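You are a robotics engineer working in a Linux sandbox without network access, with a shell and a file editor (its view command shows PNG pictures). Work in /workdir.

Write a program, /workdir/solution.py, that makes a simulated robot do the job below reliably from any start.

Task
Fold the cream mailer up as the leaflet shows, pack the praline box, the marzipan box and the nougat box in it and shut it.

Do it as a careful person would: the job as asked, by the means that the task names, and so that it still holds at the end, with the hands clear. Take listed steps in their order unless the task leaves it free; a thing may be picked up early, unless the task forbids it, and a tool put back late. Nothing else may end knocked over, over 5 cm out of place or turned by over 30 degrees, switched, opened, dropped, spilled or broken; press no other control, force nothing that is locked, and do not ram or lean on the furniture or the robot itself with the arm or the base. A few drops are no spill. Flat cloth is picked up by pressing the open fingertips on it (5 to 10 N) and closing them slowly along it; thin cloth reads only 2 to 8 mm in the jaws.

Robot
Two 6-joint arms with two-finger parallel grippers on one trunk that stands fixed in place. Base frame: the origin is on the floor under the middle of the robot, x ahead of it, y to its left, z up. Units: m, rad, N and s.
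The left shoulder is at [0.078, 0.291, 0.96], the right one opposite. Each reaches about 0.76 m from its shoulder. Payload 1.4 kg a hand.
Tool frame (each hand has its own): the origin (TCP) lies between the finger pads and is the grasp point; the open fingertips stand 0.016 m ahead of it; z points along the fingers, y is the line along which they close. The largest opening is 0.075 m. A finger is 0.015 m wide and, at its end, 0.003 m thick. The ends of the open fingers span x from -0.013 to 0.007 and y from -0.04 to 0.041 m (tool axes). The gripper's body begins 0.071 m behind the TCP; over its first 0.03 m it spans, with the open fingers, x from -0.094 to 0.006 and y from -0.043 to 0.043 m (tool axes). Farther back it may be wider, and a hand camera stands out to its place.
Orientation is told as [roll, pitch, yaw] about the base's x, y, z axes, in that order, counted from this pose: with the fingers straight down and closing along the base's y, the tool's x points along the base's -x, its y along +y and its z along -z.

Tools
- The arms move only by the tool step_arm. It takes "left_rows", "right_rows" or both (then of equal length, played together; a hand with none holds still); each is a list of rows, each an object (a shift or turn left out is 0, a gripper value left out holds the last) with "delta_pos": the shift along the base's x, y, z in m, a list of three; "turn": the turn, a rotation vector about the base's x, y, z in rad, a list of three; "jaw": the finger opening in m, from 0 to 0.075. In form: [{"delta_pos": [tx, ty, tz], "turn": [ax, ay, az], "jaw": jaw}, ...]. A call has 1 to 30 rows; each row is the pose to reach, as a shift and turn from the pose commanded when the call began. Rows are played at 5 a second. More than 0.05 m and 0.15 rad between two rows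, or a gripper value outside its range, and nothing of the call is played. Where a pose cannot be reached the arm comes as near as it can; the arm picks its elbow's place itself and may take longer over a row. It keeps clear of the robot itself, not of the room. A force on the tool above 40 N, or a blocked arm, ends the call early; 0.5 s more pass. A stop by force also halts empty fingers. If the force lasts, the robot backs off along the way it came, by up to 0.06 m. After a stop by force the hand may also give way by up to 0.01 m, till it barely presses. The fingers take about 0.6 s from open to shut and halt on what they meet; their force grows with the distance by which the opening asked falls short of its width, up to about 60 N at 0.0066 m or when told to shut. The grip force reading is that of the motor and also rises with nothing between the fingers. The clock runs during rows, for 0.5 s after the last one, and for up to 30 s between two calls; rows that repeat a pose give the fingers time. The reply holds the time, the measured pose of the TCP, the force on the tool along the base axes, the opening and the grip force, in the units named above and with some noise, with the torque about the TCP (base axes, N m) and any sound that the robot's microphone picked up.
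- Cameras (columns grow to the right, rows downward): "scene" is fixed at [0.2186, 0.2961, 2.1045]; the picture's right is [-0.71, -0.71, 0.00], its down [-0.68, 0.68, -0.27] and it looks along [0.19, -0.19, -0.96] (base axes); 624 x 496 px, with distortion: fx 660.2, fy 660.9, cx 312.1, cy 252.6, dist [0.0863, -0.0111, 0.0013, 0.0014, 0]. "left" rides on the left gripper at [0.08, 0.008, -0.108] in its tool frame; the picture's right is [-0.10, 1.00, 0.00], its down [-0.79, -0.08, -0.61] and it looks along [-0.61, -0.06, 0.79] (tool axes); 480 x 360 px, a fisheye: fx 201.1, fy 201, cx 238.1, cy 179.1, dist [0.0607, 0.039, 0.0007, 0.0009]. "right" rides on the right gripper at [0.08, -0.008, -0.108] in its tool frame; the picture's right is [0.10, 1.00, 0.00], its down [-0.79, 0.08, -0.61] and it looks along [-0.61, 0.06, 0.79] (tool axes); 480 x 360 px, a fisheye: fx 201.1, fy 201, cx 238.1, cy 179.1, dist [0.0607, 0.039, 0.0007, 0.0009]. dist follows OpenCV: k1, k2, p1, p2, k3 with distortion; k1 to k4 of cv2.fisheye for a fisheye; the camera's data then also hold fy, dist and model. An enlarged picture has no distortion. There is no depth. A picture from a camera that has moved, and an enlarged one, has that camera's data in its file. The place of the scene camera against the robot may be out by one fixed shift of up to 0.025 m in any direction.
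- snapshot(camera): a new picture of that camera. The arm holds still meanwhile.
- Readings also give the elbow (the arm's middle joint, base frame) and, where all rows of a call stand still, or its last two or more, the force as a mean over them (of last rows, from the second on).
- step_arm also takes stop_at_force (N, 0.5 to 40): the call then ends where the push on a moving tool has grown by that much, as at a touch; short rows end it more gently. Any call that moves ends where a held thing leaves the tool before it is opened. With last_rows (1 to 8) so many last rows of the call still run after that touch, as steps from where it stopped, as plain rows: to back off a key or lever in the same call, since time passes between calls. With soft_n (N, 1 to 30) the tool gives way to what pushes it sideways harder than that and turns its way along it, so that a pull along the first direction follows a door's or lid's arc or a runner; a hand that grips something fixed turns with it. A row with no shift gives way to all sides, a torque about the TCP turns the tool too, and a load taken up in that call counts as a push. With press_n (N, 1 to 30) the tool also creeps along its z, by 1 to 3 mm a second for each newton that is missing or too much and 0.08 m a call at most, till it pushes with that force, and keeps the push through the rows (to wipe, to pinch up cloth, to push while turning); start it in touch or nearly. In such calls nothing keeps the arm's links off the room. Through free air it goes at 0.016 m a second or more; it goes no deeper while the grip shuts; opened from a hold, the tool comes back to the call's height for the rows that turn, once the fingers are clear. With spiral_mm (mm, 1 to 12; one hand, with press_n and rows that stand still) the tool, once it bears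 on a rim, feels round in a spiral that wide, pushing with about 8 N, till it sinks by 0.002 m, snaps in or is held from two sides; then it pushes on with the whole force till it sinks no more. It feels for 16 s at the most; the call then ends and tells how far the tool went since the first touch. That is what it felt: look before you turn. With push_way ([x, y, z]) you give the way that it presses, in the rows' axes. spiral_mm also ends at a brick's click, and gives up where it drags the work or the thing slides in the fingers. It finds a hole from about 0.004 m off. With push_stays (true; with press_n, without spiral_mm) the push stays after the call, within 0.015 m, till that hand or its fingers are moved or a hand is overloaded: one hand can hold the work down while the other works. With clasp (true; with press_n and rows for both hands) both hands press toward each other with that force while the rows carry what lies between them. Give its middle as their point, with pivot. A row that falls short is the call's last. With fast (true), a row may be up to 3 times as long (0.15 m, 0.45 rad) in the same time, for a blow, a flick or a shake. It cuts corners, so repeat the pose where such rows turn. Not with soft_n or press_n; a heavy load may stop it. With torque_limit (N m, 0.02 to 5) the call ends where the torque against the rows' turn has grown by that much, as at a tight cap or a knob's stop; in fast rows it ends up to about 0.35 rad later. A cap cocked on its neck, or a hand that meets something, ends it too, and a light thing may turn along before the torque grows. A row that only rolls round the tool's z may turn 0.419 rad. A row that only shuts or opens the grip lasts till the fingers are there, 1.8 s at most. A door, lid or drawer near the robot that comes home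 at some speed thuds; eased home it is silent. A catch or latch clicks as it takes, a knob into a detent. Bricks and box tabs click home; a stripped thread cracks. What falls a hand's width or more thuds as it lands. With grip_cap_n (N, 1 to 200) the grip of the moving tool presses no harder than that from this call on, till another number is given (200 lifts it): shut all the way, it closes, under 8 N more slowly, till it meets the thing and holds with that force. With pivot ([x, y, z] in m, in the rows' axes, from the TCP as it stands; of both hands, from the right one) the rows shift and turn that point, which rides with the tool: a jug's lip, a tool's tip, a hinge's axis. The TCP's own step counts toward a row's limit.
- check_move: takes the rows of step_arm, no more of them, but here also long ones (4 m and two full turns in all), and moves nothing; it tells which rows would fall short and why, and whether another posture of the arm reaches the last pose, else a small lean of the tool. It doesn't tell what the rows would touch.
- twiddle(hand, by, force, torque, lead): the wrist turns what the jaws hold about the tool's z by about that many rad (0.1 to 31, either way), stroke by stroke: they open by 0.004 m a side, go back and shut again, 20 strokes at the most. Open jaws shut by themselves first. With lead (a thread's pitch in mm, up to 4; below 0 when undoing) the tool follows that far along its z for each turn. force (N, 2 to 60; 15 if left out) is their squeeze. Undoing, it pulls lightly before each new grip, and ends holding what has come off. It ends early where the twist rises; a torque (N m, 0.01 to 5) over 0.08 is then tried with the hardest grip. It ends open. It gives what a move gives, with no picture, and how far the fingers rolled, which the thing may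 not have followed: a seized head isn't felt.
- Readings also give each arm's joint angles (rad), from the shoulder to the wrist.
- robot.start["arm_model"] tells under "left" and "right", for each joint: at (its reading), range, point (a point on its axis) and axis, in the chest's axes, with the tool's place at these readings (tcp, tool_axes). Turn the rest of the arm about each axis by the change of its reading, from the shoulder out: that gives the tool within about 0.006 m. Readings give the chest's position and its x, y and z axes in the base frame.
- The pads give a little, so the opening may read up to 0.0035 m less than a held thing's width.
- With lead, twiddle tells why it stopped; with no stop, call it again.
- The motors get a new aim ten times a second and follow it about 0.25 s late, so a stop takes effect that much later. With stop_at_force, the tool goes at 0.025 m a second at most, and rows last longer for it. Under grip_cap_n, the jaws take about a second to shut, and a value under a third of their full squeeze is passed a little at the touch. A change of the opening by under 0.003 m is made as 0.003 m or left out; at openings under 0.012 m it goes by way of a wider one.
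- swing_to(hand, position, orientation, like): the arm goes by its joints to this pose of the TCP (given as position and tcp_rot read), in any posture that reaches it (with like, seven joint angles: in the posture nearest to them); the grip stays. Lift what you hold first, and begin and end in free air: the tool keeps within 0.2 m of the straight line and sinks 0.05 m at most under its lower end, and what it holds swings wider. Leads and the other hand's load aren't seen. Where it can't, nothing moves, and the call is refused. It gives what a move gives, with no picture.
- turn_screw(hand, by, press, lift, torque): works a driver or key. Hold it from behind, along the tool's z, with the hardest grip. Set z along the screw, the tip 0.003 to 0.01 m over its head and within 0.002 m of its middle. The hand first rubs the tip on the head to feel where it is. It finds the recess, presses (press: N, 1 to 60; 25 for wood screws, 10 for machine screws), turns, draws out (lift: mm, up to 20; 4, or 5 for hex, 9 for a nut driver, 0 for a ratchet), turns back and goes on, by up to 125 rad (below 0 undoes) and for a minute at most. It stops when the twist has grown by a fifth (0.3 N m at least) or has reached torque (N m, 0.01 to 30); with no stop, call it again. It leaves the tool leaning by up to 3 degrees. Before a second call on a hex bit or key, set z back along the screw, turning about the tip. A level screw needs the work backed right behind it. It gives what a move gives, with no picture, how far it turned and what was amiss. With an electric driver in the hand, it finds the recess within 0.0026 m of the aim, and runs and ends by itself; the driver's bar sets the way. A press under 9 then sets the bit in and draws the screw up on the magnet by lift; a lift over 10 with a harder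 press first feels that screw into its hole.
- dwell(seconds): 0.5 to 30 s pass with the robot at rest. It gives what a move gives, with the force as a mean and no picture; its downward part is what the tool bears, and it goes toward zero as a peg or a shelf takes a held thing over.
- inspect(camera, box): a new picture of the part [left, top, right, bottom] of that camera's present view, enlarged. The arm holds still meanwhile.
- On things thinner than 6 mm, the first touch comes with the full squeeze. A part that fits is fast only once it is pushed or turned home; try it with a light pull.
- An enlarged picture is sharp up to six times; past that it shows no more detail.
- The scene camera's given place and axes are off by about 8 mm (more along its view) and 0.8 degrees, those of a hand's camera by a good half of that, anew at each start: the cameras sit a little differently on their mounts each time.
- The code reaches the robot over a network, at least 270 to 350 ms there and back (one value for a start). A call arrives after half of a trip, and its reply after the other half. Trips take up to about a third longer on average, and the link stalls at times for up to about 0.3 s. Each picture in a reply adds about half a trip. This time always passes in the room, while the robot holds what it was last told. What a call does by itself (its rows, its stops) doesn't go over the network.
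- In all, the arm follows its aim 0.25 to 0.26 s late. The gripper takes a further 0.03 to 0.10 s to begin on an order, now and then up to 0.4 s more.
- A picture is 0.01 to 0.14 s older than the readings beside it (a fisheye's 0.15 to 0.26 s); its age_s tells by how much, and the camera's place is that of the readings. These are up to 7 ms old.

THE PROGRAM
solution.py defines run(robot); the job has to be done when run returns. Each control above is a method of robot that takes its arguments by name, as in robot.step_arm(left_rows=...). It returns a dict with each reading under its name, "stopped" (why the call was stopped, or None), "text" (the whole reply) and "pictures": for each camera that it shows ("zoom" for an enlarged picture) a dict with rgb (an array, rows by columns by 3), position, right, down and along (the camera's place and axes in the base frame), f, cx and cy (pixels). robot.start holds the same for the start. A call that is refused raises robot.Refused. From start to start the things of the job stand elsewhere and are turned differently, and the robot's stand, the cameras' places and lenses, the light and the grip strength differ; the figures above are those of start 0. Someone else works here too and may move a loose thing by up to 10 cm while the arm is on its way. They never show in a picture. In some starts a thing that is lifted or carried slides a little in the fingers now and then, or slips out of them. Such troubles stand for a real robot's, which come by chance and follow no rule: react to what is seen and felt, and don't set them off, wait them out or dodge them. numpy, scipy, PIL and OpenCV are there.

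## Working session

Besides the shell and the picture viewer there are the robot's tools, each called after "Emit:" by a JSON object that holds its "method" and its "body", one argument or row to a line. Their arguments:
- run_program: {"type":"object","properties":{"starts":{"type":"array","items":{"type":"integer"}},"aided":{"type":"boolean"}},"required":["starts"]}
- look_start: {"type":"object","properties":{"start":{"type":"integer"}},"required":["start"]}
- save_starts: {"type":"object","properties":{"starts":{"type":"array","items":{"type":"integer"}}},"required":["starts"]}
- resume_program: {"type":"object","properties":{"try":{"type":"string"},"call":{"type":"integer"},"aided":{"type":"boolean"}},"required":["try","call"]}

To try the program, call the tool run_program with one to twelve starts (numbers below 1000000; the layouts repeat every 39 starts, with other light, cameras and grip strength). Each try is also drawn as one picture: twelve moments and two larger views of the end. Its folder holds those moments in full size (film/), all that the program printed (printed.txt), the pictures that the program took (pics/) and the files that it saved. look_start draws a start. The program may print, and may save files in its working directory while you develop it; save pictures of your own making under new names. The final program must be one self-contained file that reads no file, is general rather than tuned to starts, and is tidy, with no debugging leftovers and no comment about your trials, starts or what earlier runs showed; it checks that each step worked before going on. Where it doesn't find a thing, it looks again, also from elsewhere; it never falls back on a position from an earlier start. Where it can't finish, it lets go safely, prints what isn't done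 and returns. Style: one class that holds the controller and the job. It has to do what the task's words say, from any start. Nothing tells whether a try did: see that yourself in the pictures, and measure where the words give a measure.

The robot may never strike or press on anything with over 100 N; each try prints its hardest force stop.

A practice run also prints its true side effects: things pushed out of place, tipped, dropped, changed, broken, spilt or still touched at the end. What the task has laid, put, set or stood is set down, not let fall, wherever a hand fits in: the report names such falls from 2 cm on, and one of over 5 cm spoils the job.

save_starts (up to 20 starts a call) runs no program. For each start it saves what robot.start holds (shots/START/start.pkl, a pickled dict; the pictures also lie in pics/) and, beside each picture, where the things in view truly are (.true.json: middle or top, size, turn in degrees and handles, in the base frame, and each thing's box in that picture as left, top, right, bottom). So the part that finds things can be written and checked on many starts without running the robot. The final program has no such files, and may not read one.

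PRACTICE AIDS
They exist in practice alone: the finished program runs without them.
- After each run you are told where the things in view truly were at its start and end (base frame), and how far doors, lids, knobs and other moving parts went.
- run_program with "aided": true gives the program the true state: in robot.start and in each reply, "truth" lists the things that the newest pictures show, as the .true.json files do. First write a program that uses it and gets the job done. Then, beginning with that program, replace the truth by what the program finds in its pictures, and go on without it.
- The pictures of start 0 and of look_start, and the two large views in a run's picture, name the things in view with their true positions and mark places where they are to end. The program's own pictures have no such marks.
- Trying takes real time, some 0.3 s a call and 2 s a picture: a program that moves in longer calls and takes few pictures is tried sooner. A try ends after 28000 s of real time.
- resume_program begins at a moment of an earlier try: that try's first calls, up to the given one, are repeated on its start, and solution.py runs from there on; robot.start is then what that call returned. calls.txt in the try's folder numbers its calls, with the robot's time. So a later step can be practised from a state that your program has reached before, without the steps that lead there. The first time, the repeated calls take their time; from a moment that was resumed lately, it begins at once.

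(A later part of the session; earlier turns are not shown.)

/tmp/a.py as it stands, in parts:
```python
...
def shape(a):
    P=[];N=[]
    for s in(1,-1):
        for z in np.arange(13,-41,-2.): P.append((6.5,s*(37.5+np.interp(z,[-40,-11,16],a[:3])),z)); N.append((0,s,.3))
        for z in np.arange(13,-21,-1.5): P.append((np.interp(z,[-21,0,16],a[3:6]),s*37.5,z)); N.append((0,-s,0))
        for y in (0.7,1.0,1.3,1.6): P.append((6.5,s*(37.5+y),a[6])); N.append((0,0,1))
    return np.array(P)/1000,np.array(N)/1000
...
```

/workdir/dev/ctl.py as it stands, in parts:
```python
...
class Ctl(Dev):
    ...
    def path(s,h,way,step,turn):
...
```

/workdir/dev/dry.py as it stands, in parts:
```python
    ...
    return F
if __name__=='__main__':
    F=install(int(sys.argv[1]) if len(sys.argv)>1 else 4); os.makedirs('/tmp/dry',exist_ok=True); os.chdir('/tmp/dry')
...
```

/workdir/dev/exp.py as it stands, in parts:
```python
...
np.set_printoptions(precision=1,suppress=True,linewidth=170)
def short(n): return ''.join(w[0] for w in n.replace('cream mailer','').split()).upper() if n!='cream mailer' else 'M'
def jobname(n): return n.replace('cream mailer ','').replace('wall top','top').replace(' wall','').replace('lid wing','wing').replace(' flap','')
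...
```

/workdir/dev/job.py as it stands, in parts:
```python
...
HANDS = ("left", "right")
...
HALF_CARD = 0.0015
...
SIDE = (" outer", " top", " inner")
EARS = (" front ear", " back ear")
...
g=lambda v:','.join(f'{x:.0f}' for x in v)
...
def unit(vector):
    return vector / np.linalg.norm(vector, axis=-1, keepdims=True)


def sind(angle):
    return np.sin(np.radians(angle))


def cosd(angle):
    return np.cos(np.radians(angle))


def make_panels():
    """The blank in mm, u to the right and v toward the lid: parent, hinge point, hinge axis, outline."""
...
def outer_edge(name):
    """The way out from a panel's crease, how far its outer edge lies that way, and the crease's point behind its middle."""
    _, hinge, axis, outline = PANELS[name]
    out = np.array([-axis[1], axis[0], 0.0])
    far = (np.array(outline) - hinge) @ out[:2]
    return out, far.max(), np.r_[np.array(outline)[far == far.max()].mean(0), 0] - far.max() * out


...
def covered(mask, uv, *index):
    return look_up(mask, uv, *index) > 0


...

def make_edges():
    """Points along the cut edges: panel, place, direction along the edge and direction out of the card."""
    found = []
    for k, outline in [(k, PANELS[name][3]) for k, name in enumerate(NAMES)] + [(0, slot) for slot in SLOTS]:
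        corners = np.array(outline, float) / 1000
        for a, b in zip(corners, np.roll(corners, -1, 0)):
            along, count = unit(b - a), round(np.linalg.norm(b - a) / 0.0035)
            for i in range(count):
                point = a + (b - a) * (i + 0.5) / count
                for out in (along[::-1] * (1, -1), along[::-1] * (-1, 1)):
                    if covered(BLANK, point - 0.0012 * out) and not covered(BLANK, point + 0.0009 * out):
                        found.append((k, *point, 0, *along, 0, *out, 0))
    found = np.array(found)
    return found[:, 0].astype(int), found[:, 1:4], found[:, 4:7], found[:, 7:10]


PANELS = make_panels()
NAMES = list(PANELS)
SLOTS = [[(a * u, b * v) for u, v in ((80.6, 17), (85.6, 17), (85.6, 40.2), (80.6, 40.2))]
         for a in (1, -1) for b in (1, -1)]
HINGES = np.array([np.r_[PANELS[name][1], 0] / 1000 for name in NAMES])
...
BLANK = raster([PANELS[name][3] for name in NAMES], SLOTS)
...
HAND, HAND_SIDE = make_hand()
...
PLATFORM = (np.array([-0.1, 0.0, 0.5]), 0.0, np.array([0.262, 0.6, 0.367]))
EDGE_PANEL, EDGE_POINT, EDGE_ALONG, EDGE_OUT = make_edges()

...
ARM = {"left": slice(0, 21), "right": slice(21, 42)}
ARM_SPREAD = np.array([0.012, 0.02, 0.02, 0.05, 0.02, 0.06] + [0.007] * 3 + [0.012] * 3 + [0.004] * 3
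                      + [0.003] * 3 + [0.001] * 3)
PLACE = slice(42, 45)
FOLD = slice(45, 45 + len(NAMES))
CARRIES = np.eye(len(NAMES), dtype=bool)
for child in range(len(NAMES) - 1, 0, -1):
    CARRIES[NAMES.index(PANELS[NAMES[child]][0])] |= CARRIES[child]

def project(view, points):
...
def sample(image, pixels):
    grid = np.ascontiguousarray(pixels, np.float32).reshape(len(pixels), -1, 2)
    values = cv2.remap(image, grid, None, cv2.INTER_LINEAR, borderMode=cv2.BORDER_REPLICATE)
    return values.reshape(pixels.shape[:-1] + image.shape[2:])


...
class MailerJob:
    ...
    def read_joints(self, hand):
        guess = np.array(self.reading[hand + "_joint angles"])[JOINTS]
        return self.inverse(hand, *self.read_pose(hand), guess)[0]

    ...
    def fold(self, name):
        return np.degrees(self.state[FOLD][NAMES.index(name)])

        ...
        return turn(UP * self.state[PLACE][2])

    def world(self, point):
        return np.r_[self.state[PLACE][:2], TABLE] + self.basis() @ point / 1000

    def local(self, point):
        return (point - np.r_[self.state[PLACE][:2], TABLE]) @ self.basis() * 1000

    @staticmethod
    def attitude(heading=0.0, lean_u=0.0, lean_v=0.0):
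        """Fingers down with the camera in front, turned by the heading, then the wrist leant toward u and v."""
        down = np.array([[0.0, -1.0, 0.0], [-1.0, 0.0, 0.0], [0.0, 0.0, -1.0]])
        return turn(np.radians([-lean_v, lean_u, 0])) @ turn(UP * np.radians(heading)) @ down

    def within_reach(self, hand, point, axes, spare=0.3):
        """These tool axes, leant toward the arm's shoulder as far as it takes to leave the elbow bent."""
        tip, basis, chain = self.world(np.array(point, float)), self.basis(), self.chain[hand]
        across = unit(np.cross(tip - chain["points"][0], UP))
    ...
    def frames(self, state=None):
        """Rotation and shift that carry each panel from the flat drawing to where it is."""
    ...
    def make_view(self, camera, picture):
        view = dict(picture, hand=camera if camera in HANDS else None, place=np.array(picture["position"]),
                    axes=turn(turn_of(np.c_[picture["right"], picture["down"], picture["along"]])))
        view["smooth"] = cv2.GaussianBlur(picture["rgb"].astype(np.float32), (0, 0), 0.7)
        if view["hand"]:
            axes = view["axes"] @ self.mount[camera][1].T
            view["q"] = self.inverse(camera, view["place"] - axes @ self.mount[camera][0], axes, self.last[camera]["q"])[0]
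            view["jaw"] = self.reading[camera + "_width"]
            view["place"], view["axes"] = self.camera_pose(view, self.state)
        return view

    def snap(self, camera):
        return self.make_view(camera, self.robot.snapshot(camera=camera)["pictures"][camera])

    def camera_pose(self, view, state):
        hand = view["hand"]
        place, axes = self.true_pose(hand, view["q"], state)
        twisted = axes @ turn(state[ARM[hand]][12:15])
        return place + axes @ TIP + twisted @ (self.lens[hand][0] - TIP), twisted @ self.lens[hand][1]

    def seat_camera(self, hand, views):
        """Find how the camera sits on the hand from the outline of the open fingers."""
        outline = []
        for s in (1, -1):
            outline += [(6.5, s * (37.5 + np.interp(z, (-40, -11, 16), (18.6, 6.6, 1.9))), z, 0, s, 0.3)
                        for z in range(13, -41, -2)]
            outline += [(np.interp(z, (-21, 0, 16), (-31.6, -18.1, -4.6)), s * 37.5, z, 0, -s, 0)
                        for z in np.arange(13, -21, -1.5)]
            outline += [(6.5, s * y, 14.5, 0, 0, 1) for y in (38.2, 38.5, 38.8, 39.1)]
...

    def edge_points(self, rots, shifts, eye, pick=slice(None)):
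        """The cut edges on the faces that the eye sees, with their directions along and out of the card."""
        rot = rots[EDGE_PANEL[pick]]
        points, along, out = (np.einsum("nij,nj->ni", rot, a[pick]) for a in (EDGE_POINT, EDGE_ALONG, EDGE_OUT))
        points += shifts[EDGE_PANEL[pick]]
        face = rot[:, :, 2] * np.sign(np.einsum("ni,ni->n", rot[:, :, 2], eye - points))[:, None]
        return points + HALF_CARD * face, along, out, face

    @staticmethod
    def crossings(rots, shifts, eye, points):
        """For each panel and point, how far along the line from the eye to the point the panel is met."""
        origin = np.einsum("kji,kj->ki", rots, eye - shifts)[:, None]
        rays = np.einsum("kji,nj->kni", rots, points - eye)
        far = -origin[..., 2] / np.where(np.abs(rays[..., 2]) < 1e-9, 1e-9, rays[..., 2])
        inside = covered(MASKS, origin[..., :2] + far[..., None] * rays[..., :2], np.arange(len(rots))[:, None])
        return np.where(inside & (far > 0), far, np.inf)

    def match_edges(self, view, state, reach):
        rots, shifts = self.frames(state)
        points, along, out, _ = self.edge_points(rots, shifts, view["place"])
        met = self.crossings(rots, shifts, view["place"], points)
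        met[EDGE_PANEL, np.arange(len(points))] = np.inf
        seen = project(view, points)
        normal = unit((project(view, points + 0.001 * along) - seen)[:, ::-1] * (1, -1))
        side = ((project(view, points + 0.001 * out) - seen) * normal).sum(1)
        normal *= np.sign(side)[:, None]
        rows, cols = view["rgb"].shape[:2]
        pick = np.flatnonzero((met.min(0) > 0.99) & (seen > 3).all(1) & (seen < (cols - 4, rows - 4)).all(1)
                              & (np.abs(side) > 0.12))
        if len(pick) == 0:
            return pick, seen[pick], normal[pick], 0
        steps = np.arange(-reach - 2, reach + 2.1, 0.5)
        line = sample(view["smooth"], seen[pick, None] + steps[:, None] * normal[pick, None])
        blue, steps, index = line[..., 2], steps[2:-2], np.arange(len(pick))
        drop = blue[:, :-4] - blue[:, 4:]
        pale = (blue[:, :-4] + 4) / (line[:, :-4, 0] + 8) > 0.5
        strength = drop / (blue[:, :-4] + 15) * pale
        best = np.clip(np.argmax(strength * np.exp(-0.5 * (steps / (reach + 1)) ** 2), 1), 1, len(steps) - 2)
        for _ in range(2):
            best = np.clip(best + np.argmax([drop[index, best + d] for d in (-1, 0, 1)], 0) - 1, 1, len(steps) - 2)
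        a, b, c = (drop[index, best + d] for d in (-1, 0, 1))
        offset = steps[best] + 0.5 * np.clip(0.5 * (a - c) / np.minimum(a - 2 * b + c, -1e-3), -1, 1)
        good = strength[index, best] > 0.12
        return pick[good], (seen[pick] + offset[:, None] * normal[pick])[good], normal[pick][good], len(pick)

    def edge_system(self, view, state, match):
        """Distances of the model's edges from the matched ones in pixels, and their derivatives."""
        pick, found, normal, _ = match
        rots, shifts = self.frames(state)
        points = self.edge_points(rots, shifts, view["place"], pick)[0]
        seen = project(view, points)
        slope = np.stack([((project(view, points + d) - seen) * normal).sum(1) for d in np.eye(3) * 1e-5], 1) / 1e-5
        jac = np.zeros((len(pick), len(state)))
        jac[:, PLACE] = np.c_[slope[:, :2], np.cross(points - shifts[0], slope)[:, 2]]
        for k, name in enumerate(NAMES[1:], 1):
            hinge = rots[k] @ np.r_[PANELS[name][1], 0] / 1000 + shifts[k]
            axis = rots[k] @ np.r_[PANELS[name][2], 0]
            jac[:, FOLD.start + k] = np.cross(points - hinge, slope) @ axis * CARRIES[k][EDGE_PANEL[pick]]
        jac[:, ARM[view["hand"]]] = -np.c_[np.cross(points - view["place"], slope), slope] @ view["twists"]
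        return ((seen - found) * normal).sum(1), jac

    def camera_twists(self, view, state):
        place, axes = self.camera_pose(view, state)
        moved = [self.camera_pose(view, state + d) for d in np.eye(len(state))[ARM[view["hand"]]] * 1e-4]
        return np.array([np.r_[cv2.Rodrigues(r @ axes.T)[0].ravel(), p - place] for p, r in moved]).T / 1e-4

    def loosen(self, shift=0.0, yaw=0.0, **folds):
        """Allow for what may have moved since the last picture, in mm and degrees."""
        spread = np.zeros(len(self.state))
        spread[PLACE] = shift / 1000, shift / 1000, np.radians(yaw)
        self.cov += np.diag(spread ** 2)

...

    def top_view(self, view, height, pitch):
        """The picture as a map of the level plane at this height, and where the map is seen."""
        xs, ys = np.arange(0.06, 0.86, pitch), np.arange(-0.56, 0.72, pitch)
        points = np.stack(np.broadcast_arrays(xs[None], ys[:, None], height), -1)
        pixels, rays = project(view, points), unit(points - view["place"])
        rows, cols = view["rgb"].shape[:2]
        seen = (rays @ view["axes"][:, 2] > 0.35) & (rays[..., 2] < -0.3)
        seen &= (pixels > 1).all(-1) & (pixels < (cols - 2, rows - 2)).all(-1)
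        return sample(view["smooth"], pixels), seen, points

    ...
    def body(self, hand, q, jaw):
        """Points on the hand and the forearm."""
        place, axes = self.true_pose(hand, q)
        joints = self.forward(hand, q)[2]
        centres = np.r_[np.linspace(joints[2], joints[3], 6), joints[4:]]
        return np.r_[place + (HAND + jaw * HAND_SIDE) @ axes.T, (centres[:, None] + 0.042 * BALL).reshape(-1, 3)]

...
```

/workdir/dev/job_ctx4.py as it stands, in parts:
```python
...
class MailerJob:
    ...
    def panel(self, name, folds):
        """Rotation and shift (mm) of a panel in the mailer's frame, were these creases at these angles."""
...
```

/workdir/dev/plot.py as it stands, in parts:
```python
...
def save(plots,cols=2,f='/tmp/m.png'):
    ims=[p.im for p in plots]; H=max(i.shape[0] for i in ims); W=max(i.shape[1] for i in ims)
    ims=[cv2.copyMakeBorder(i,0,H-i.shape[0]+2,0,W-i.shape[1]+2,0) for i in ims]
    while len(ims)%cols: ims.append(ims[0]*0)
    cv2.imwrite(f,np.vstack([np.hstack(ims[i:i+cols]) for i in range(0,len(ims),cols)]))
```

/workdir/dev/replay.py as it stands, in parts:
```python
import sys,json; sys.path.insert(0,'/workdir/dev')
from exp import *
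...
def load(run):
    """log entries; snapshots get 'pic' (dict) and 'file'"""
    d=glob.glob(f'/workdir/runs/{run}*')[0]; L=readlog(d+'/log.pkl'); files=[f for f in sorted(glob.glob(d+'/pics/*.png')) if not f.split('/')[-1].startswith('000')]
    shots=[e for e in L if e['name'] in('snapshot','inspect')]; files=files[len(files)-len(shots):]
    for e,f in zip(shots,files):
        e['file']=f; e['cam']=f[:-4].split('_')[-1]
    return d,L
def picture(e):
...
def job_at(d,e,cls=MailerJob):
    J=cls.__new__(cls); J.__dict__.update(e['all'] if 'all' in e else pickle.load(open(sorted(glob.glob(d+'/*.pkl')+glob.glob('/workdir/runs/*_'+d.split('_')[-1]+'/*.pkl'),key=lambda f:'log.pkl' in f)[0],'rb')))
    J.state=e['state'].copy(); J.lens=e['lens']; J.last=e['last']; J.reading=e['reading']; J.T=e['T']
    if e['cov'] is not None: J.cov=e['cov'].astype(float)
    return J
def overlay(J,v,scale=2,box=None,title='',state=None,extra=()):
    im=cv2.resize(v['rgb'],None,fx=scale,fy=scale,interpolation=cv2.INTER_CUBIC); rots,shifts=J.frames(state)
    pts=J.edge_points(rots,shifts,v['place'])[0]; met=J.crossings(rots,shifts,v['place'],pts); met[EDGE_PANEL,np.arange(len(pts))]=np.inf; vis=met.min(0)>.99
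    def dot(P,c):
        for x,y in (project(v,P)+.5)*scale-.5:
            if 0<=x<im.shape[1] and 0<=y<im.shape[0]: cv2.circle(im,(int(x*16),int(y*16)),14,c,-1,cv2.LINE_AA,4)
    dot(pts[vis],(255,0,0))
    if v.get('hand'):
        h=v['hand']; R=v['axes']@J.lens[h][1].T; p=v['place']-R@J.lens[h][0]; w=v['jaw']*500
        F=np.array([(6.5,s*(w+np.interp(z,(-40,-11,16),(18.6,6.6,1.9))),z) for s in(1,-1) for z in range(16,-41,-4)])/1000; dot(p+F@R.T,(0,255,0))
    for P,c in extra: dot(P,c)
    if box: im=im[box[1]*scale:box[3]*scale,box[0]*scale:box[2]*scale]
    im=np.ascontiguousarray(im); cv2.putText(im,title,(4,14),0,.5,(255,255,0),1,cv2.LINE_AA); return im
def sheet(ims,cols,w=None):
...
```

```bash
cd /workdir
cat > /tmp/s1.py <<'E'
import sys; sys.path.insert(0,'/workdir/dev')
from replay import *
ims=[]
for run in('039','040','041','044','047','048','051'):
    d,L=load(run); print(run,[(e['call'],e['cam'][0]) for e in L if e['name']=='snapshot'])
for run,calls in(('040',(124,125)),('041',(153,154)),('048',(293,294)),('051',(329,330,360))):
    d,L=load(run)
    for e in L:
        if e['call'] in calls and e['name']=='snapshot':
            im=np.ascontiguousarray(picture(e)['rgb']); cv2.putText(im,f"{run}/{e['call']}",(4,14),0,.5,(255,255,0),1,cv2.LINE_AA); ims.append(im)
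sheet(ims,3)
E
python3 /tmp/s1.py
```

```text
039 [(59, 'r'), (68, 'r'), (78, 'l'), (79, 'r')]
040 [(90, 'l'), (91, 'r'), (95, 'r'), (102, 'l'), (104, 'l'), (106, 'l'), (108, 'l'), (110, 'l'), (112, 'l'), (114, 'l'), (116, 'l'), (117, 's'), (124, 'l'), (125, 'r')]
041 [(123, 'l'), (133, 'l'), (134, 'r'), (135, 'l'), (136, 'r'), (140, 'r'), (153, 'l'), (154, 'r')]
044 [(156, 'l'), (161, 'r'), (170, 'r'), (172, 'r'), (184, 'r'), (199, 'l'), (200, 'r')]
047 [(217, 'l'), (228, 'l'), (232, 'r'), (233, 'l')]
048 [(238, 'r'), (248, 'l'), (259, 'l'), (272, 'l'), (293, 'l'), (294, 'r')]
051 [(296, 'r'), (304, 'l'), (315, 'l'), (329, 'l'), (330, 'r'), (333, 'l'), (339, 'r'), (359, 'l'), (360, 'r'), (369, 'l'), (387, 'l'), (388, 'r')]
```

View /tmp/m.png

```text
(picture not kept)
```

```bash
cd /workdir; cp dev/job.py dev/job_ctx9.py; python3 - <<'E'
p='/workdir/dev/job.py'; s=open(p).read()
def rep(a,b,n=1):
    global s
    assert s.count(a)>=1,a
    s=s.replace(a,b) if n==0 else s.replace(a,b,n)
def between(a,b,new):
    global s
    i=s.index(a); j=s.index(b,i); s=s[:i]+new+s[j:]
between("def make_edges():","PANELS = make_panels()",'''def make_edges():
    """Points along the cut edges and the creases: panel, whether on a crease, place, direction along and out of the panel."""
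    found = []
    for k, outline in [(k, PANELS[name][3]) for k, name in enumerate(NAMES)] + [(0, slot) for slot in SLOTS]:
        corners = np.array(outline, float) / 1000
        for a, b in zip(corners, np.roll(corners, -1, 0)):
            along, count = unit(b - a), round(np.linalg.norm(b - a) / 0.0035)
            for i in range(count):
                point = a + (b - a) * (i + 0.5) / count
                for out in (along[::-1] * (1, -1), along[::-1] * (-1, 1)):
                    crease = k > 0 and abs((point - HINGES[k, :2]) @ out) < 1e-6 and out @ outer_edge(NAMES[k])[0][:2] < -0.99
                    if crease or covered(BLANK, point - 0.0012 * out) and not covered(BLANK, point + 0.0009 * out):
                        found.append((k, crease, *point, 0, *along, 0, *out, 0))
    found = np.array(found)
    return found[:, 0].astype(int), found[:, 1] > 0, found[:, 2:5], found[:, 5:8], found[:, 8:]


''')
rep("EDGE_PANEL, EDGE_POINT, EDGE_ALONG, EDGE_OUT = make_edges()","EDGE_PANEL, EDGE_CREASE, EDGE_POINT, EDGE_ALONG, EDGE_OUT = make_edges()\nPARENTS = np.array([0] + [NAMES.index(PANELS[name][0]) for name in NAMES[1:]])")
rep("    CARRIES[NAMES.index(PANELS[NAMES[child]][0])] |= CARRIES[child]","    CARRIES[PARENTS[child]] |= CARRIES[child]")
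rep('''            view["place"], view["axes"] = self.camera_pose(view, self.state)
        return view
''','''            view["place"], view["axes"] = self.camera_pose(view, self.state)
            view["free"] = self.unhidden(view)
        return view

    def unhidden(self, view):
        """The pixels of a hand's camera that neither the lens's rim nor an arm takes up."""
        free = np.zeros(view["rgb"].shape[:2], np.uint8)
        cv2.circle(free, (int(view["cx"]), int(view["cy"])), int(1.17 * view["f"]), 1, -1)
        for hand in HANDS:
            points = self.body(hand, view["q"] if hand == view["hand"] else self.read_joints(hand), self.reading[hand + "_width"])
            glove, ahead = points[:len(HAND)], unit(points - view["place"]) @ view["axes"][:, 2] > 0
            parts = [HAND_SIDE[:, 1] > 0, HAND_SIDE[:, 1] < 0, (HAND_SIDE[:, 1] == 0) & (HAND[:, 0] < 0.01)]
            parts = [glove[part & ahead[:len(HAND)]] for part in parts]
            if hand != view["hand"]:
                parts += [glove[(HAND[:, 0] > 0.01) & ahead[:len(HAND)]], points[len(HAND):][ahead[len(HAND):]]]
            for part in parts:
                if len(part) > 2:
                    cv2.fillConvexPoly(free, cv2.convexHull(np.int32(project(view, part))), 0)
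        return cv2.erode(free, np.ones((7, 7)), borderValue=0)
''')
between("    def edge_points(","    @staticmethod\n    def crossings",'''    def edge_points(self, rots, shifts, eye, pick=slice(None)):
        """The edges of the faces that the eye sees and the outsides of the creases, with their directions along and outward."""
        rot, crease = rots[EDGE_PANEL[pick]], EDGE_CREASE[pick]
        points, along, out = (np.einsum("nij,nj->ni", rot, a[pick]) for a in (EDGE_POINT, EDGE_ALONG, EDGE_OUT))
        points += shifts[EDGE_PANEL[pick]]
        face = rot[:, :, 2] * np.sign(np.einsum("ni,ni->n", rot[:, :, 2], eye - points))[:, None]
        bend = out - np.einsum("nij,nj->ni", rots[PARENTS[EDGE_PANEL[pick]]], EDGE_OUT[pick])
        sharp = np.linalg.norm(bend, axis=1) > 0.6
        face[crease] = out[crease] = unit(bend[crease] + 1e-9)
        return points + HALF_CARD * face, along, out, sharp | ~crease

''')
between("    def match_edges(","    def edge_system(",'''    def edges_in_sight(self, view, state, every=1):
        """Which edges the picture should show, their places, and their pixels and outward directions in it."""
        rots, shifts = self.frames(state)
        pick = np.arange(0, len(EDGE_PANEL), every)
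        points, along, out, real = self.edge_points(rots, shifts, view["place"], pick)
        met = self.crossings(rots, shifts, view["place"], points)
        cut = np.flatnonzero(~EDGE_CREASE[pick])
        met[EDGE_PANEL[pick[cut]], cut] = np.inf
        seen = project(view, points)
        tangent = project(view, points + 0.001 * along) - seen
        normal = unit(tangent[:, ::-1] * (1, -1))
        side = ((project(view, points + 0.001 * out) - seen) * normal).sum(1)
        good = real & (met.min(0) > 0.99) & ((np.abs(side) > 0.06) | EDGE_CREASE[pick])
        normal[side < 0] *= -1
        return pick[good], points[good], seen[good], normal[good]

    @staticmethod
    def pixel_values(image, pixels, *index):
        rows, cols = image.shape[-2:]
        return image[index + (np.clip(pixels[..., 1] + 0.5, 0, rows - 1).astype(int), np.clip(pixels[..., 0] + 0.5, 0, cols - 1).astype(int))]

    def match_edges(self, view, state, reach):
        """The pixels at which the expected edges are found, along their normals, and how many were looked for."""
        pick, _, seen, normal = self.edges_in_sight(view, state)
        free = self.pixel_values(view["free"], seen) > 0
        pick, seen, normal = pick[free], seen[free], normal[free]
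        if len(pick) == 0:
            return pick, seen, normal, 0
        steps = np.arange(-reach - 2, reach + 2.1, 0.5)
        pixels = seen[:, None] + steps[:, None] * normal[:, None]
        line = sum(sample(view["smooth"], pixels + d * normal[:, None, ::-1] * (1, -1)) for d in (-1.2, 0, 1.2)) / 3
        blue, steps, index = line[..., 2], steps[2:-2], np.arange(len(pick))
        drop = blue[:, :-4] - blue[:, 4:]
        strength = np.maximum(drop, -0.5 * drop) / (np.maximum(blue[:, :-4], blue[:, 4:]) + 15) * self.pixel_values(view["free"], pixels[:, 2:-2])
        best = np.clip(np.argmax(strength * np.exp(-0.5 * (steps / (reach + 1)) ** 2), 1), 1, len(steps) - 2)
        drop *= np.sign(drop[index, best])[:, None]
        for _ in range(2):
            best = np.clip(best + np.argmax([drop[index, best + d] for d in (-1, 0, 1)], 0) - 1, 1, len(steps) - 2)
        a, b, c = (drop[index, best + d] for d in (-1, 0, 1))
        offset = steps[best] + 0.5 * np.clip(0.5 * (a - c) / np.minimum(a - 2 * b + c, -1e-3), -1, 1)
        good = strength[index, best] > 0.07
        return pick[good], (seen + offset[:, None] * normal)[good], normal[good], len(pick)

    @staticmethod
    def edge_maps(view, spread):
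        """By the direction out of the card and by pixel, how much speaks for an edge within so many pixels."""
        shade, maps = np.log(cv2.GaussianBlur(view["smooth"][..., 2], (0, 0), 0.6) + 15), []
        across, down = (cv2.Sobel(shade, cv2.CV_32F, dx, 1 - dx) / 4 for dx in (1, 0))
        for angle in range(0, 360, 20):
            drop, slant = -across * cosd(angle) - down * sind(angle), np.abs(across * sind(angle) - down * cosd(angle))
            edge = np.float32(np.clip((np.maximum(drop, -0.5 * drop) - 0.8 * slant - 0.03) / 0.22, 0, 1) * view["free"])
            edge = cv2.GaussianBlur(cv2.dilate(edge, cv2.getStructuringElement(cv2.MORPH_ELLIPSE, (2 * spread + 1,) * 2)), (0, 0), spread / 2)
            maps.append((edge - 0.6 * cv2.blur(edge, (41, 41)) - 0.1) * view["free"])
        return np.array(maps)

    def support(self, views, state, moves=np.zeros((1, 2))):
        """How much the pictures speak for this state, with the mailer shifted by each of these moves."""
        total = 0
        for view in views:
            _, points, _, normal = self.edges_in_sight(view, state, 2)
            ways = np.round(np.arctan2(normal[:, 1], normal[:, 0]) * 9 / np.pi).astype(int) % 18
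            total += self.pixel_values(view["maps"], project(view, points + np.c_[moves, 0 * moves[:, 0]][:, None]), ways).sum(1)
        return total

    def search(self, views):
        """Find the place and the loose creases' angles roughly, within what is allowed for them."""
        spread, mean, state = np.sqrt(np.diag(self.cov)), self.state, self.state.copy()

        def around(k, step):
            return mean[k] + step * np.arange(-int(3 * spread[k] / step), int(3 * spread[k] / step) + 1)

        for size, step, angle in ((3, 0.005, 0.06), (2, 0.003, 0.035)):
            for view in views:
                view["maps"] = self.edge_maps(view, size)
            spots, best = np.array(list(product(around(PLACE.start, step), around(PLACE.start + 1, step)))), -np.inf
            yaws = around(PLACE.stop - 1, angle)
            if size == 2:
                spots, yaws = spots[np.abs(spots - state[PLACE][:2]).max(1) < 0.012], yaws[np.abs(yaws - state[PLACE][2]) < 0.12]
            trial = state.copy()
            for trial[PLACE.stop - 1] in yaws:
                doubt = (((np.c_[spots, np.full(len(spots), trial[PLACE][2])] - mean[PLACE]) / spread[PLACE]) ** 2).sum(1)
                scores = self.support(views, trial, spots - trial[PLACE][:2]) - doubt
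                if scores.max() > best:
                    best, state[PLACE] = scores.max(), (*spots[scores.argmax()], trial[PLACE][2])
            for k in FOLD.start + np.flatnonzero(spread[FOLD] > 0.03):
                angles, scores = around(k, angle), []
                for state[k] in angles:
                    scores.append(self.support(views, state)[0] - 0.7 * ((state[k] - mean[k]) / spread[k]) ** 2)
                state[k] = angles[np.argmax(scores)]
        return state

''')
between("    def loosen(","    def top_view(",'''    def loosen(self, shift=0.0, yaw=0.0, folds=()):
        """Allow for what may have moved since the last picture, in mm and degrees."""
        spread = np.zeros(len(self.state))
        spread[PLACE] = shift / 1000, shift / 1000, np.radians(yaw)
        for name, angle in dict(folds).items():
            spread[FOLD][NAMES.index(name)] = np.radians(angle)
        self.cov += np.diag(spread ** 2)

    def track(self, views, reaches=(4, 3, 2, 2), start=None):
        """Refine the whole estimate on these pictures; gives the share of the expected edges that fit."""
        mean, cov = self.state.copy(), self.cov.copy()
        for view in views:
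            block = np.arange(len(mean))[ARM[view["hand"]]]
            mean[block[15:]] = cov[block[15:]] = cov[:, block[15:]] = 0
            cov[block, block] += (ARM_SPREAD * np.where(np.arange(21) < 15, 0.02, 1)) ** 2
        state, prior = (mean if start is None else start).copy(), np.linalg.inv(cov)
        for reach in reaches:
            for view in views:
                view["place"], view["axes"] = self.camera_pose(view, state)
                view["twists"] = self.camera_twists(view, state)
            matches, scale = [self.match_edges(view, state, reach) for view in views], max(reach / 4, 0.6)
            for _ in range(3):
                info, pull, misses = prior.copy(), prior @ (state - mean), []
                for view, match in zip(views, matches):
                    view["place"], view["axes"] = self.camera_pose(view, state)
                    miss, jac = self.edge_system(view, state, match)
                    weight = 1 / (1 + (miss / scale) ** 2) ** 2 / (2.5 * scale) ** 2
                    info += jac.T * weight @ jac
                    pull += jac.T @ (weight * miss)
                    misses.append(miss)
                state -= np.linalg.solve(info, pull)
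        self.state, self.cov = state, np.linalg.inv(info)
        return (np.abs(np.concatenate(misses)) < 1).sum() / max(60, sum(match[3] for match in matches))

''')
open(p,'w').write(s)
p='/workdir/dev/replay.py'; s=open(p).read()
rep("    pts=J.edge_points(rots,shifts,v['place'])[0]; met=J.crossings(rots,shifts,v['place'],pts); met[EDGE_PANEL,np.arange(len(pts))]=np.inf; vis=met.min(0)>.99\n","    pts=J.edges_in_sight(v,J.state if state is None else state)[1]\n    if 'free' in v: im=np.uint8(im*(.6+.4*cv2.resize(v['free'],im.shape[1::-1]))[...,None])\n")
rep("dot(pts[vis],","dot(pts,")
rep("J.reading=e['reading']; J.T=e['T']","J.reading=e['reading']; J.T=e['T']; J.blocks=J.blocks if isinstance(J.blocks,dict) else {}")
open(p,'w').write(s)
E
cat > dev/vtest.py <<'E'
import sys; sys.path.insert(0,'/workdir/dev')
from replay import *
import time
def cases(runs):
    for run in runs:
        d,L=load(run); S=[e for e in L if e['name']=='snapshot' and e['cam'] in HANDS]; i=0
        while i<len(S):
            n=2 if i+1<len(S) and S[i+1]['call']==S[i]['call']+1 else 1
            yield run,d,S[i:i+n]; i+=n
def truth_state(J,T):
    st=J.state.copy(); m=T['cream mailer']; st[PLACE]=*m['centre'][:2],np.radians(m['yaw'])
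    for n,t in T.items():
        if 'now' in t: st[FOLD.start+NAMES.index(jobname(n))]=np.radians(t['now'])
    return st
if __name__=='__main__':
    rng=np.random.default_rng(0); ims=[]; show=sys.argv[2].split(',') if len(sys.argv)>2 else []
    for run,d,es in cases(sys.argv[1].split(',')):
        e=es[-1]; J=job_at(d,e); T=e['T']
        if T['cream mailer']['tilt']: continue
        ts=truth_state(J,T); J.state=ts.copy(); cov=J.cov.copy(); J.cov[PLACE.start:]=0; J.cov[:,PLACE.start:]=0
        ang=np.degrees(ts[FOLD]); sd={n:(8 if abs(a)>5 and not any(p in n for p in SIDE) else 1) for n,a in zip(NAMES[1:],ang[1:])}
        for h in HANDS:
            if J.fold(h+' outer')>80: sd.update({h+p:1 for p in EARS}|{'front':1,'back':1})
        sd['floor']=.01; J.loosen(8,4,sd); J.state[PLACE.start:]+=rng.normal(size=3+len(NAMES))*np.sqrt(np.diag(J.cov))[PLACE.start:]
        V=[J.make_view(x['cam'],picture(x)) for x in es]; t=time.time(); fit=J.track(V,start=J.search(V)); err=J.state-ts; sdv=np.degrees(np.sqrt(np.diag(J.cov)))
        print(run,e['call'],''.join(x['cam'][0] for x in es),f'{time.time()-t:.1f}s fit {fit:.2f} place',g(err[PLACE]*[1000,1000,57.3]),' '.join(f'{short(n)}{ang[k]:.0f}{np.degrees(err[FOLD][k]):+.0f}'+('?' if sdv[FOLD][k]>3 else '') for k,n in enumerate(NAMES) if sd[n]>1))
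        if str(e['call']) in show: ims+=[overlay(J,v,2,title=f"{run}/{e['call']}") for v in V]
    if ims: sheet(ims,2,760)
E
python3 dev/vtest.py 039,040,041,044,047,048,050,051 154,360
```

```text
039 59 r 0.2s fit 0.96 place 1,-1,-1 
039 68 r 0.2s fit 0.97 place 0,3,-1 RW20-1
039 79 lr 0.5s fit 0.91 place -6,4,0 RW27-0
040 91 lr 0.5s fit 0.86 place -3,-3,-0 RW50+1
040 95 r 0.2s fit 0.90 place -0,-3,-1 RW50-1
040 108 l 0.3s fit 0.73 place -3,4,-1 B93-3 L-5-1
040 110 l 0.3s fit 0.60 place -3,3,-1 B116-6 L-16-10
040 112 l 0.3s fit 0.52 place -6,1,-2 B137-1 L-36-16? RW-8-4?
040 114 l 0.4s fit 0.58 place -2,-2,-1 B149+1 L-49-2 RBE-34+7? RW-13+3?
040 116 l 0.4s fit 0.55 place -4,-3,-1 B159+2 L-60-3 RBE-72-4? RW-16-0?
040 125 lr 0.8s fit 0.84 place -3,-2,-1 B87-1 L-33+1 RBE-38+1 LBE-38-1
041 123 l 0.4s fit 0.72 place -1,-7,-1 B85+0 L-30-0 RBE-38-9?
041 134 lr 0.9s fit 0.79 place 1,-1,-1 F31-1 B86-0 L-31-1 RBE-38+1 LBE-38+0
041 136 lr 0.9s fit 0.79 place -3,-2,-1 F31-1 B86-0 L-31+0 RBE-38+0 LBE-38-0
041 140 r 0.5s fit 0.46 place 4,-1,-0 F31-15 B86+3 L-31-3 RBE-38+6? LBE-38+7
041 154 lr 1.2s fit 0.85 place 1,0,-1 F81+0 B86-0 L-31+0 RFE-10+0 RBE-38+2 LFE-10+0 LBE-38+0
044 156 l 0.6s fit 0.74 place -1,-6,-1 F81-0 B86-0 L-31+1 RFE-10+2 RBE-38-2? LFE-10-0 LBE-38+0
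044 161 r 0.6s fit 0.73 place -5,-1,-0 F88-0 B86-1 L-31+4 RFE-10-0 RBE-38+1 LFE-10+12? LBE-38-10
044 170 r 0.6s fit 0.79 place -4,5,-0 F88+0 B86-1 L-31+2 RFE86-7 RBE-38+1 LFE-10-1 LBE-38-5?
044 172 r 0.6s fit 0.75 place -2,-5,-1 F88-2 B86+0 L-31+0 RFE86-4 RBE-38+1 LFE-10-1 LBE-38+1?
044 184 r 0.6s fit 0.81 place -2,1,-0 F88+0 B80-1 L-31+1 RFE86-7 RBE90-4 LFE-10-1 LBE-38+3?
044 200 lr 0.7s fit 0.70 place -5,4,-0 L-31-1 LFE-11-0 LBE-36+1
047 217 l 0.4s fit 0.55 place 0,2,-1 L-31-1 LFE-11-0 LBE-37-5?
047 228 l 0.4s fit 0.55 place -4,-7,-1 L-31-0 LFE-11-0 LBE-37+10?
047 233 rl 0.7s fit 0.66 place 0,3,-1 L-31+1 LFE-11-0 LBE-37-15?
048 238 r 0.3s fit 0.66 place 0,0,-1 L-31-1 LFE-11+10? LBE-37-8?
048 248 l 0.3s fit 0.84 place -2,-3,-1 L-31+15? LFE-11-1 LBE-37-0
048 259 l 0.3s fit 0.63 place -4,-1,-1 L-31+1 LFE83-8 LBE-36+2
048 272 l 0.4s fit 0.68 place -4,-1,-1 L-31-0 LFE83-4 LBE87+8?
048 294 lr 0.5s fit 0.65 place 2,-5,-1 L-31+0
050 296 r 0.2s fit 0.37 place -8,-9,1 L-30+0
050 304 l 0.2s fit 0.69 place 2,2,-1 L-10+2
050 319 lr 0.6s fit 0.65 place -3,1,-0 L-21+3 T81-2
050 321 l 0.3s fit 0.55 place -3,-0,-1 L-21-0 T81+10?
050 329 r 0.3s fit 0.57 place -7,-5,-0 L-21+1 T81-1
050 344 lr 0.7s fit 0.62 place 1,-0,-1 L-26-2 T81-3 RW90-1
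050 346 r 0.3s fit 0.58 place -2,1,-0 L-26-1 T81-3 RW90-1
050 353 l 0.3s fit 0.56 place -6,4,-0 L-26+1 T81-2 RW90-14?
050 369 lr 0.9s fit 0.62 place -4,1,-1 L-7-0 T81-4 RW90+0 LW33+20?
051 296 r 0.2s fit 0.35 place -5,-11,-0 L-30+3
051 304 l 0.2s fit 0.71 place -4,1,-0 
051 315 l 0.2s fit 0.72 place 1,-3,-1 T74-2
051 330 lr 0.8s fit 0.63 place -5,1,-1 L-9-2 T74-1 LW89+1
051 333 l 0.4s fit 0.73 place -4,-6,-1 L-9-2 T74+3 LW89-0
051 339 r 0.3s fit 0.38 place -3,1,0 L-9+4 T74+3? LW89-0?
051 360 lr 0.8s fit 0.65 place -4,4,-1 L-8+0 T73-2 RW100+0 LW89+1
051 369 l 0.4s fit 0.66 place -4,-5,-2 L-8+0 T73-3 RW100+20? LW89+3
051 388 lr 0.8s fit 0.62 place 0,-4,-1 L91-0 T88-4 RW100-3? LW89+5?
```

```bash
cd /workdir; python3 dev/vtest.py 041,044,051 140,184,296,360 >/dev/null; python3 - <<'E'
from PIL import Image
im=Image.open('/tmp/m.png'); print(im.size); im.crop((0,0,1520,1140)).save('/tmp/m.png')
E
```

```text
(1520, 1710)
```

View /tmp/m.png

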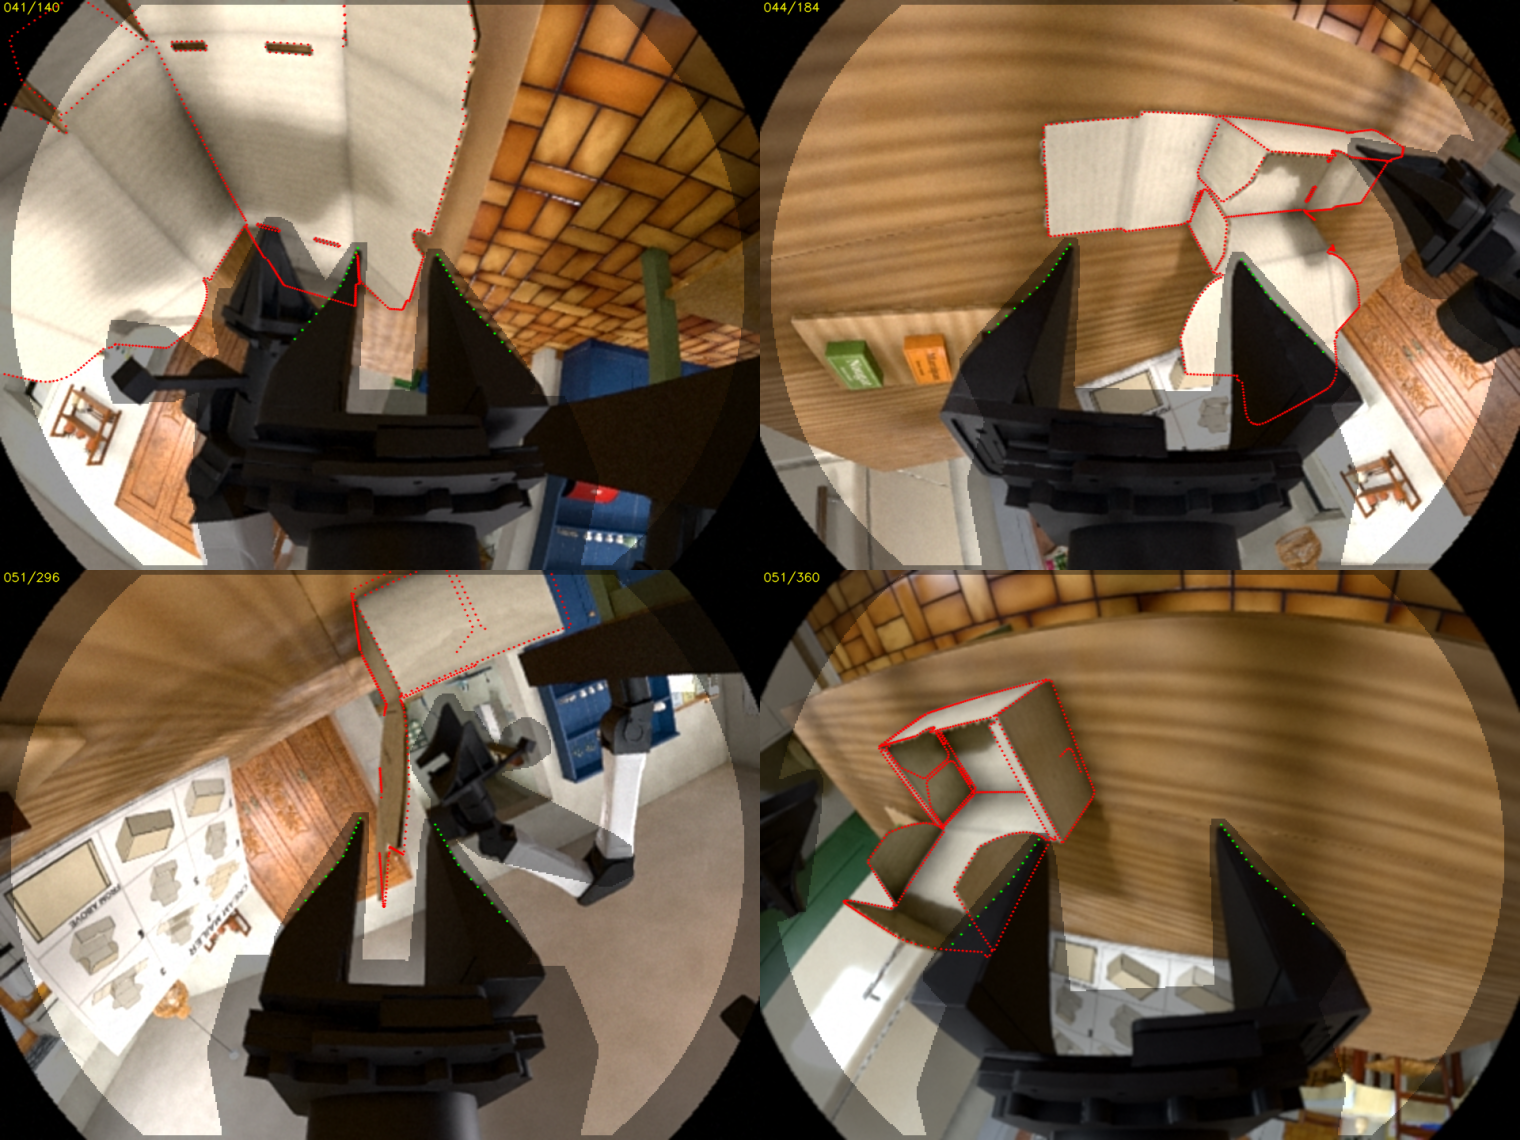

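```bash
cd /workdir; python3 - <<'E'
p='/workdir/dev/job.py'; s=open(p).read()
def rep(a,b,n=1):
    global s
    assert s.count(a)>=1,a
    s=s.replace(a,b) if n==0 else s.replace(a,b,n)
rep("good = real & (met.min(0) > 0.99) &","good = real & (met.min(0) > 0.998) &")
rep('int(1.17 * view["f"])','int(1.2 * view["f"])')
open(p,'w').write(s)
E
python3 dev/vtest.py 041,044,048,050,051 140,296,339 | cut -c1-120;  python3 - <<'E'
from PIL import Image
im=Image.open('/tmp/m.png'); print(im.size); im.crop((0,0,1520,1140)).resize((1216,912)).save('/tmp/m.png')
E
```

```text
041 123 l 0.5s fit 0.84 place -2,-1,-0 B85+0 L-30-0 RBE-38-10?
041 134 lr 1.4s fit 0.85 place -2,4,-0 F31-1 B86-0 L-31+0 RBE-38+2 LBE-38+0
041 136 lr 1.2s fit 0.84 place -6,4,-0 F31-1 B86-0 L-31-0 RBE-38+3 LBE-38+0
041 140 r 0.6s fit 0.77 place -2,-2,-0 F31-1 B86-2 L-31+3 RBE-38-17? LBE-38-11?
041 154 lr 1.4s fit 0.90 place -1,-3,-1 F81+0 B86-0 L-31-0 RFE-10-0 RBE-38+3 LFE-10+0 LBE-38+1
044 156 l 0.8s fit 0.78 place -1,-1,-1 F81-0 B86-0 L-31+1 RFE-10-16 RBE-38+3? LFE-10-0 LBE-38-1
044 161 r 0.7s fit 0.72 place 0,0,-1 F88-0 B86-1 L-31+5 RFE-10-1 RBE-38-1 LFE-10-0? LBE-38+2
044 170 r 0.7s fit 0.83 place 1,-0,-1 F88+0 B86+0 L-31-0 RFE86-8 RBE-38+2 LFE-10-0 LBE-38-12?
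044 172 r 0.9s fit 0.81 place 2,-1,-1 F88+13 B86-1 L-31+1 RFE86+12? RBE-38+2 LFE-10+3? LBE-38-1?
044 184 r 0.7s fit 0.78 place -2,-3,-0 F88+0 B80-1 L-31+0 RFE86+0 RBE90-3 LFE-10-0 LBE-38+10?
044 200 lr 1.0s fit 0.69 place -1,-3,-1 L-31+0 LFE-11-0 LBE-36+1
048 238 r 0.4s fit 0.63 place -3,-6,-2 L-31-2 LFE-11-6 LBE-37-10?
048 248 l 0.4s fit 0.95 place 0,-1,-0 L-31-2? LFE-11-0 LBE-37-0
048 259 l 0.4s fit 0.69 place -5,-3,-1 L-31+1 LFE83-8 LBE-36+2
048 272 l 0.4s fit 0.71 place -1,-1,-1 L-31+0 LFE83-3 LBE87+1
048 294 lr 0.6s fit 0.71 place 1,0,-1 L-31-0
050 296 r 0.3s fit 0.50 place -3,-1,-1 L-30+0
050 304 l 0.3s fit 0.73 place -6,3,-1 L-10+1
050 319 lr 1.0s fit 0.74 place -6,6,-0 L-21-0 T81-2
050 321 l 0.4s fit 0.58 place -4,-7,-2 L-21+1 T81-7
050 329 r 0.4s fit 0.66 place -3,-1,-1 L-21-2 T81+1
050 344 lr 0.8s fit 0.74 place -6,3,-0 L-26-2 T81-3 RW90+1
050 346 r 0.4s fit 0.67 place -1,4,-0 L-26-2 T81-3 RW90-3
050 353 l 0.4s fit 0.70 place -4,-5,-0 L-26-0 T81-0 RW90+10?
050 369 lr 0.9s fit 0.75 place -1,2,-1 L-7+1 T81-4 RW90+0 LW33-0
051 296 r 0.2s fit 0.42 place 1,1,-1 L-30+3
051 304 l 0.2s fit 0.63 place 1,-4,-1 
051 315 l 0.2s fit 0.78 place -4,1,-1 T74-2
051 330 lr 0.8s fit 0.74 place -4,-1,-1 L-9-1 T74-1 LW89+1
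051 333 l 0.4s fit 0.74 place 1,-6,-1 L-9-1 T74-1 LW89+1
051 339 r 0.4s fit 0.53 place -4,-5,-1 L-9-0 T74+12? LW89+12?
051 360 lr 0.9s fit 0.73 place 2,1,-1 L-8+2 T73-3 RW100+0 LW89+1
051 369 l 0.4s fit 0.65 place -5,-0,-1 L-8+2 T73-6 RW100+4? LW89+3
051 388 lr 0.9s fit 0.65 place -2,1,-1 L91-3 T88-3 RW100-8? LW89+3?
(1520, 1140)
```

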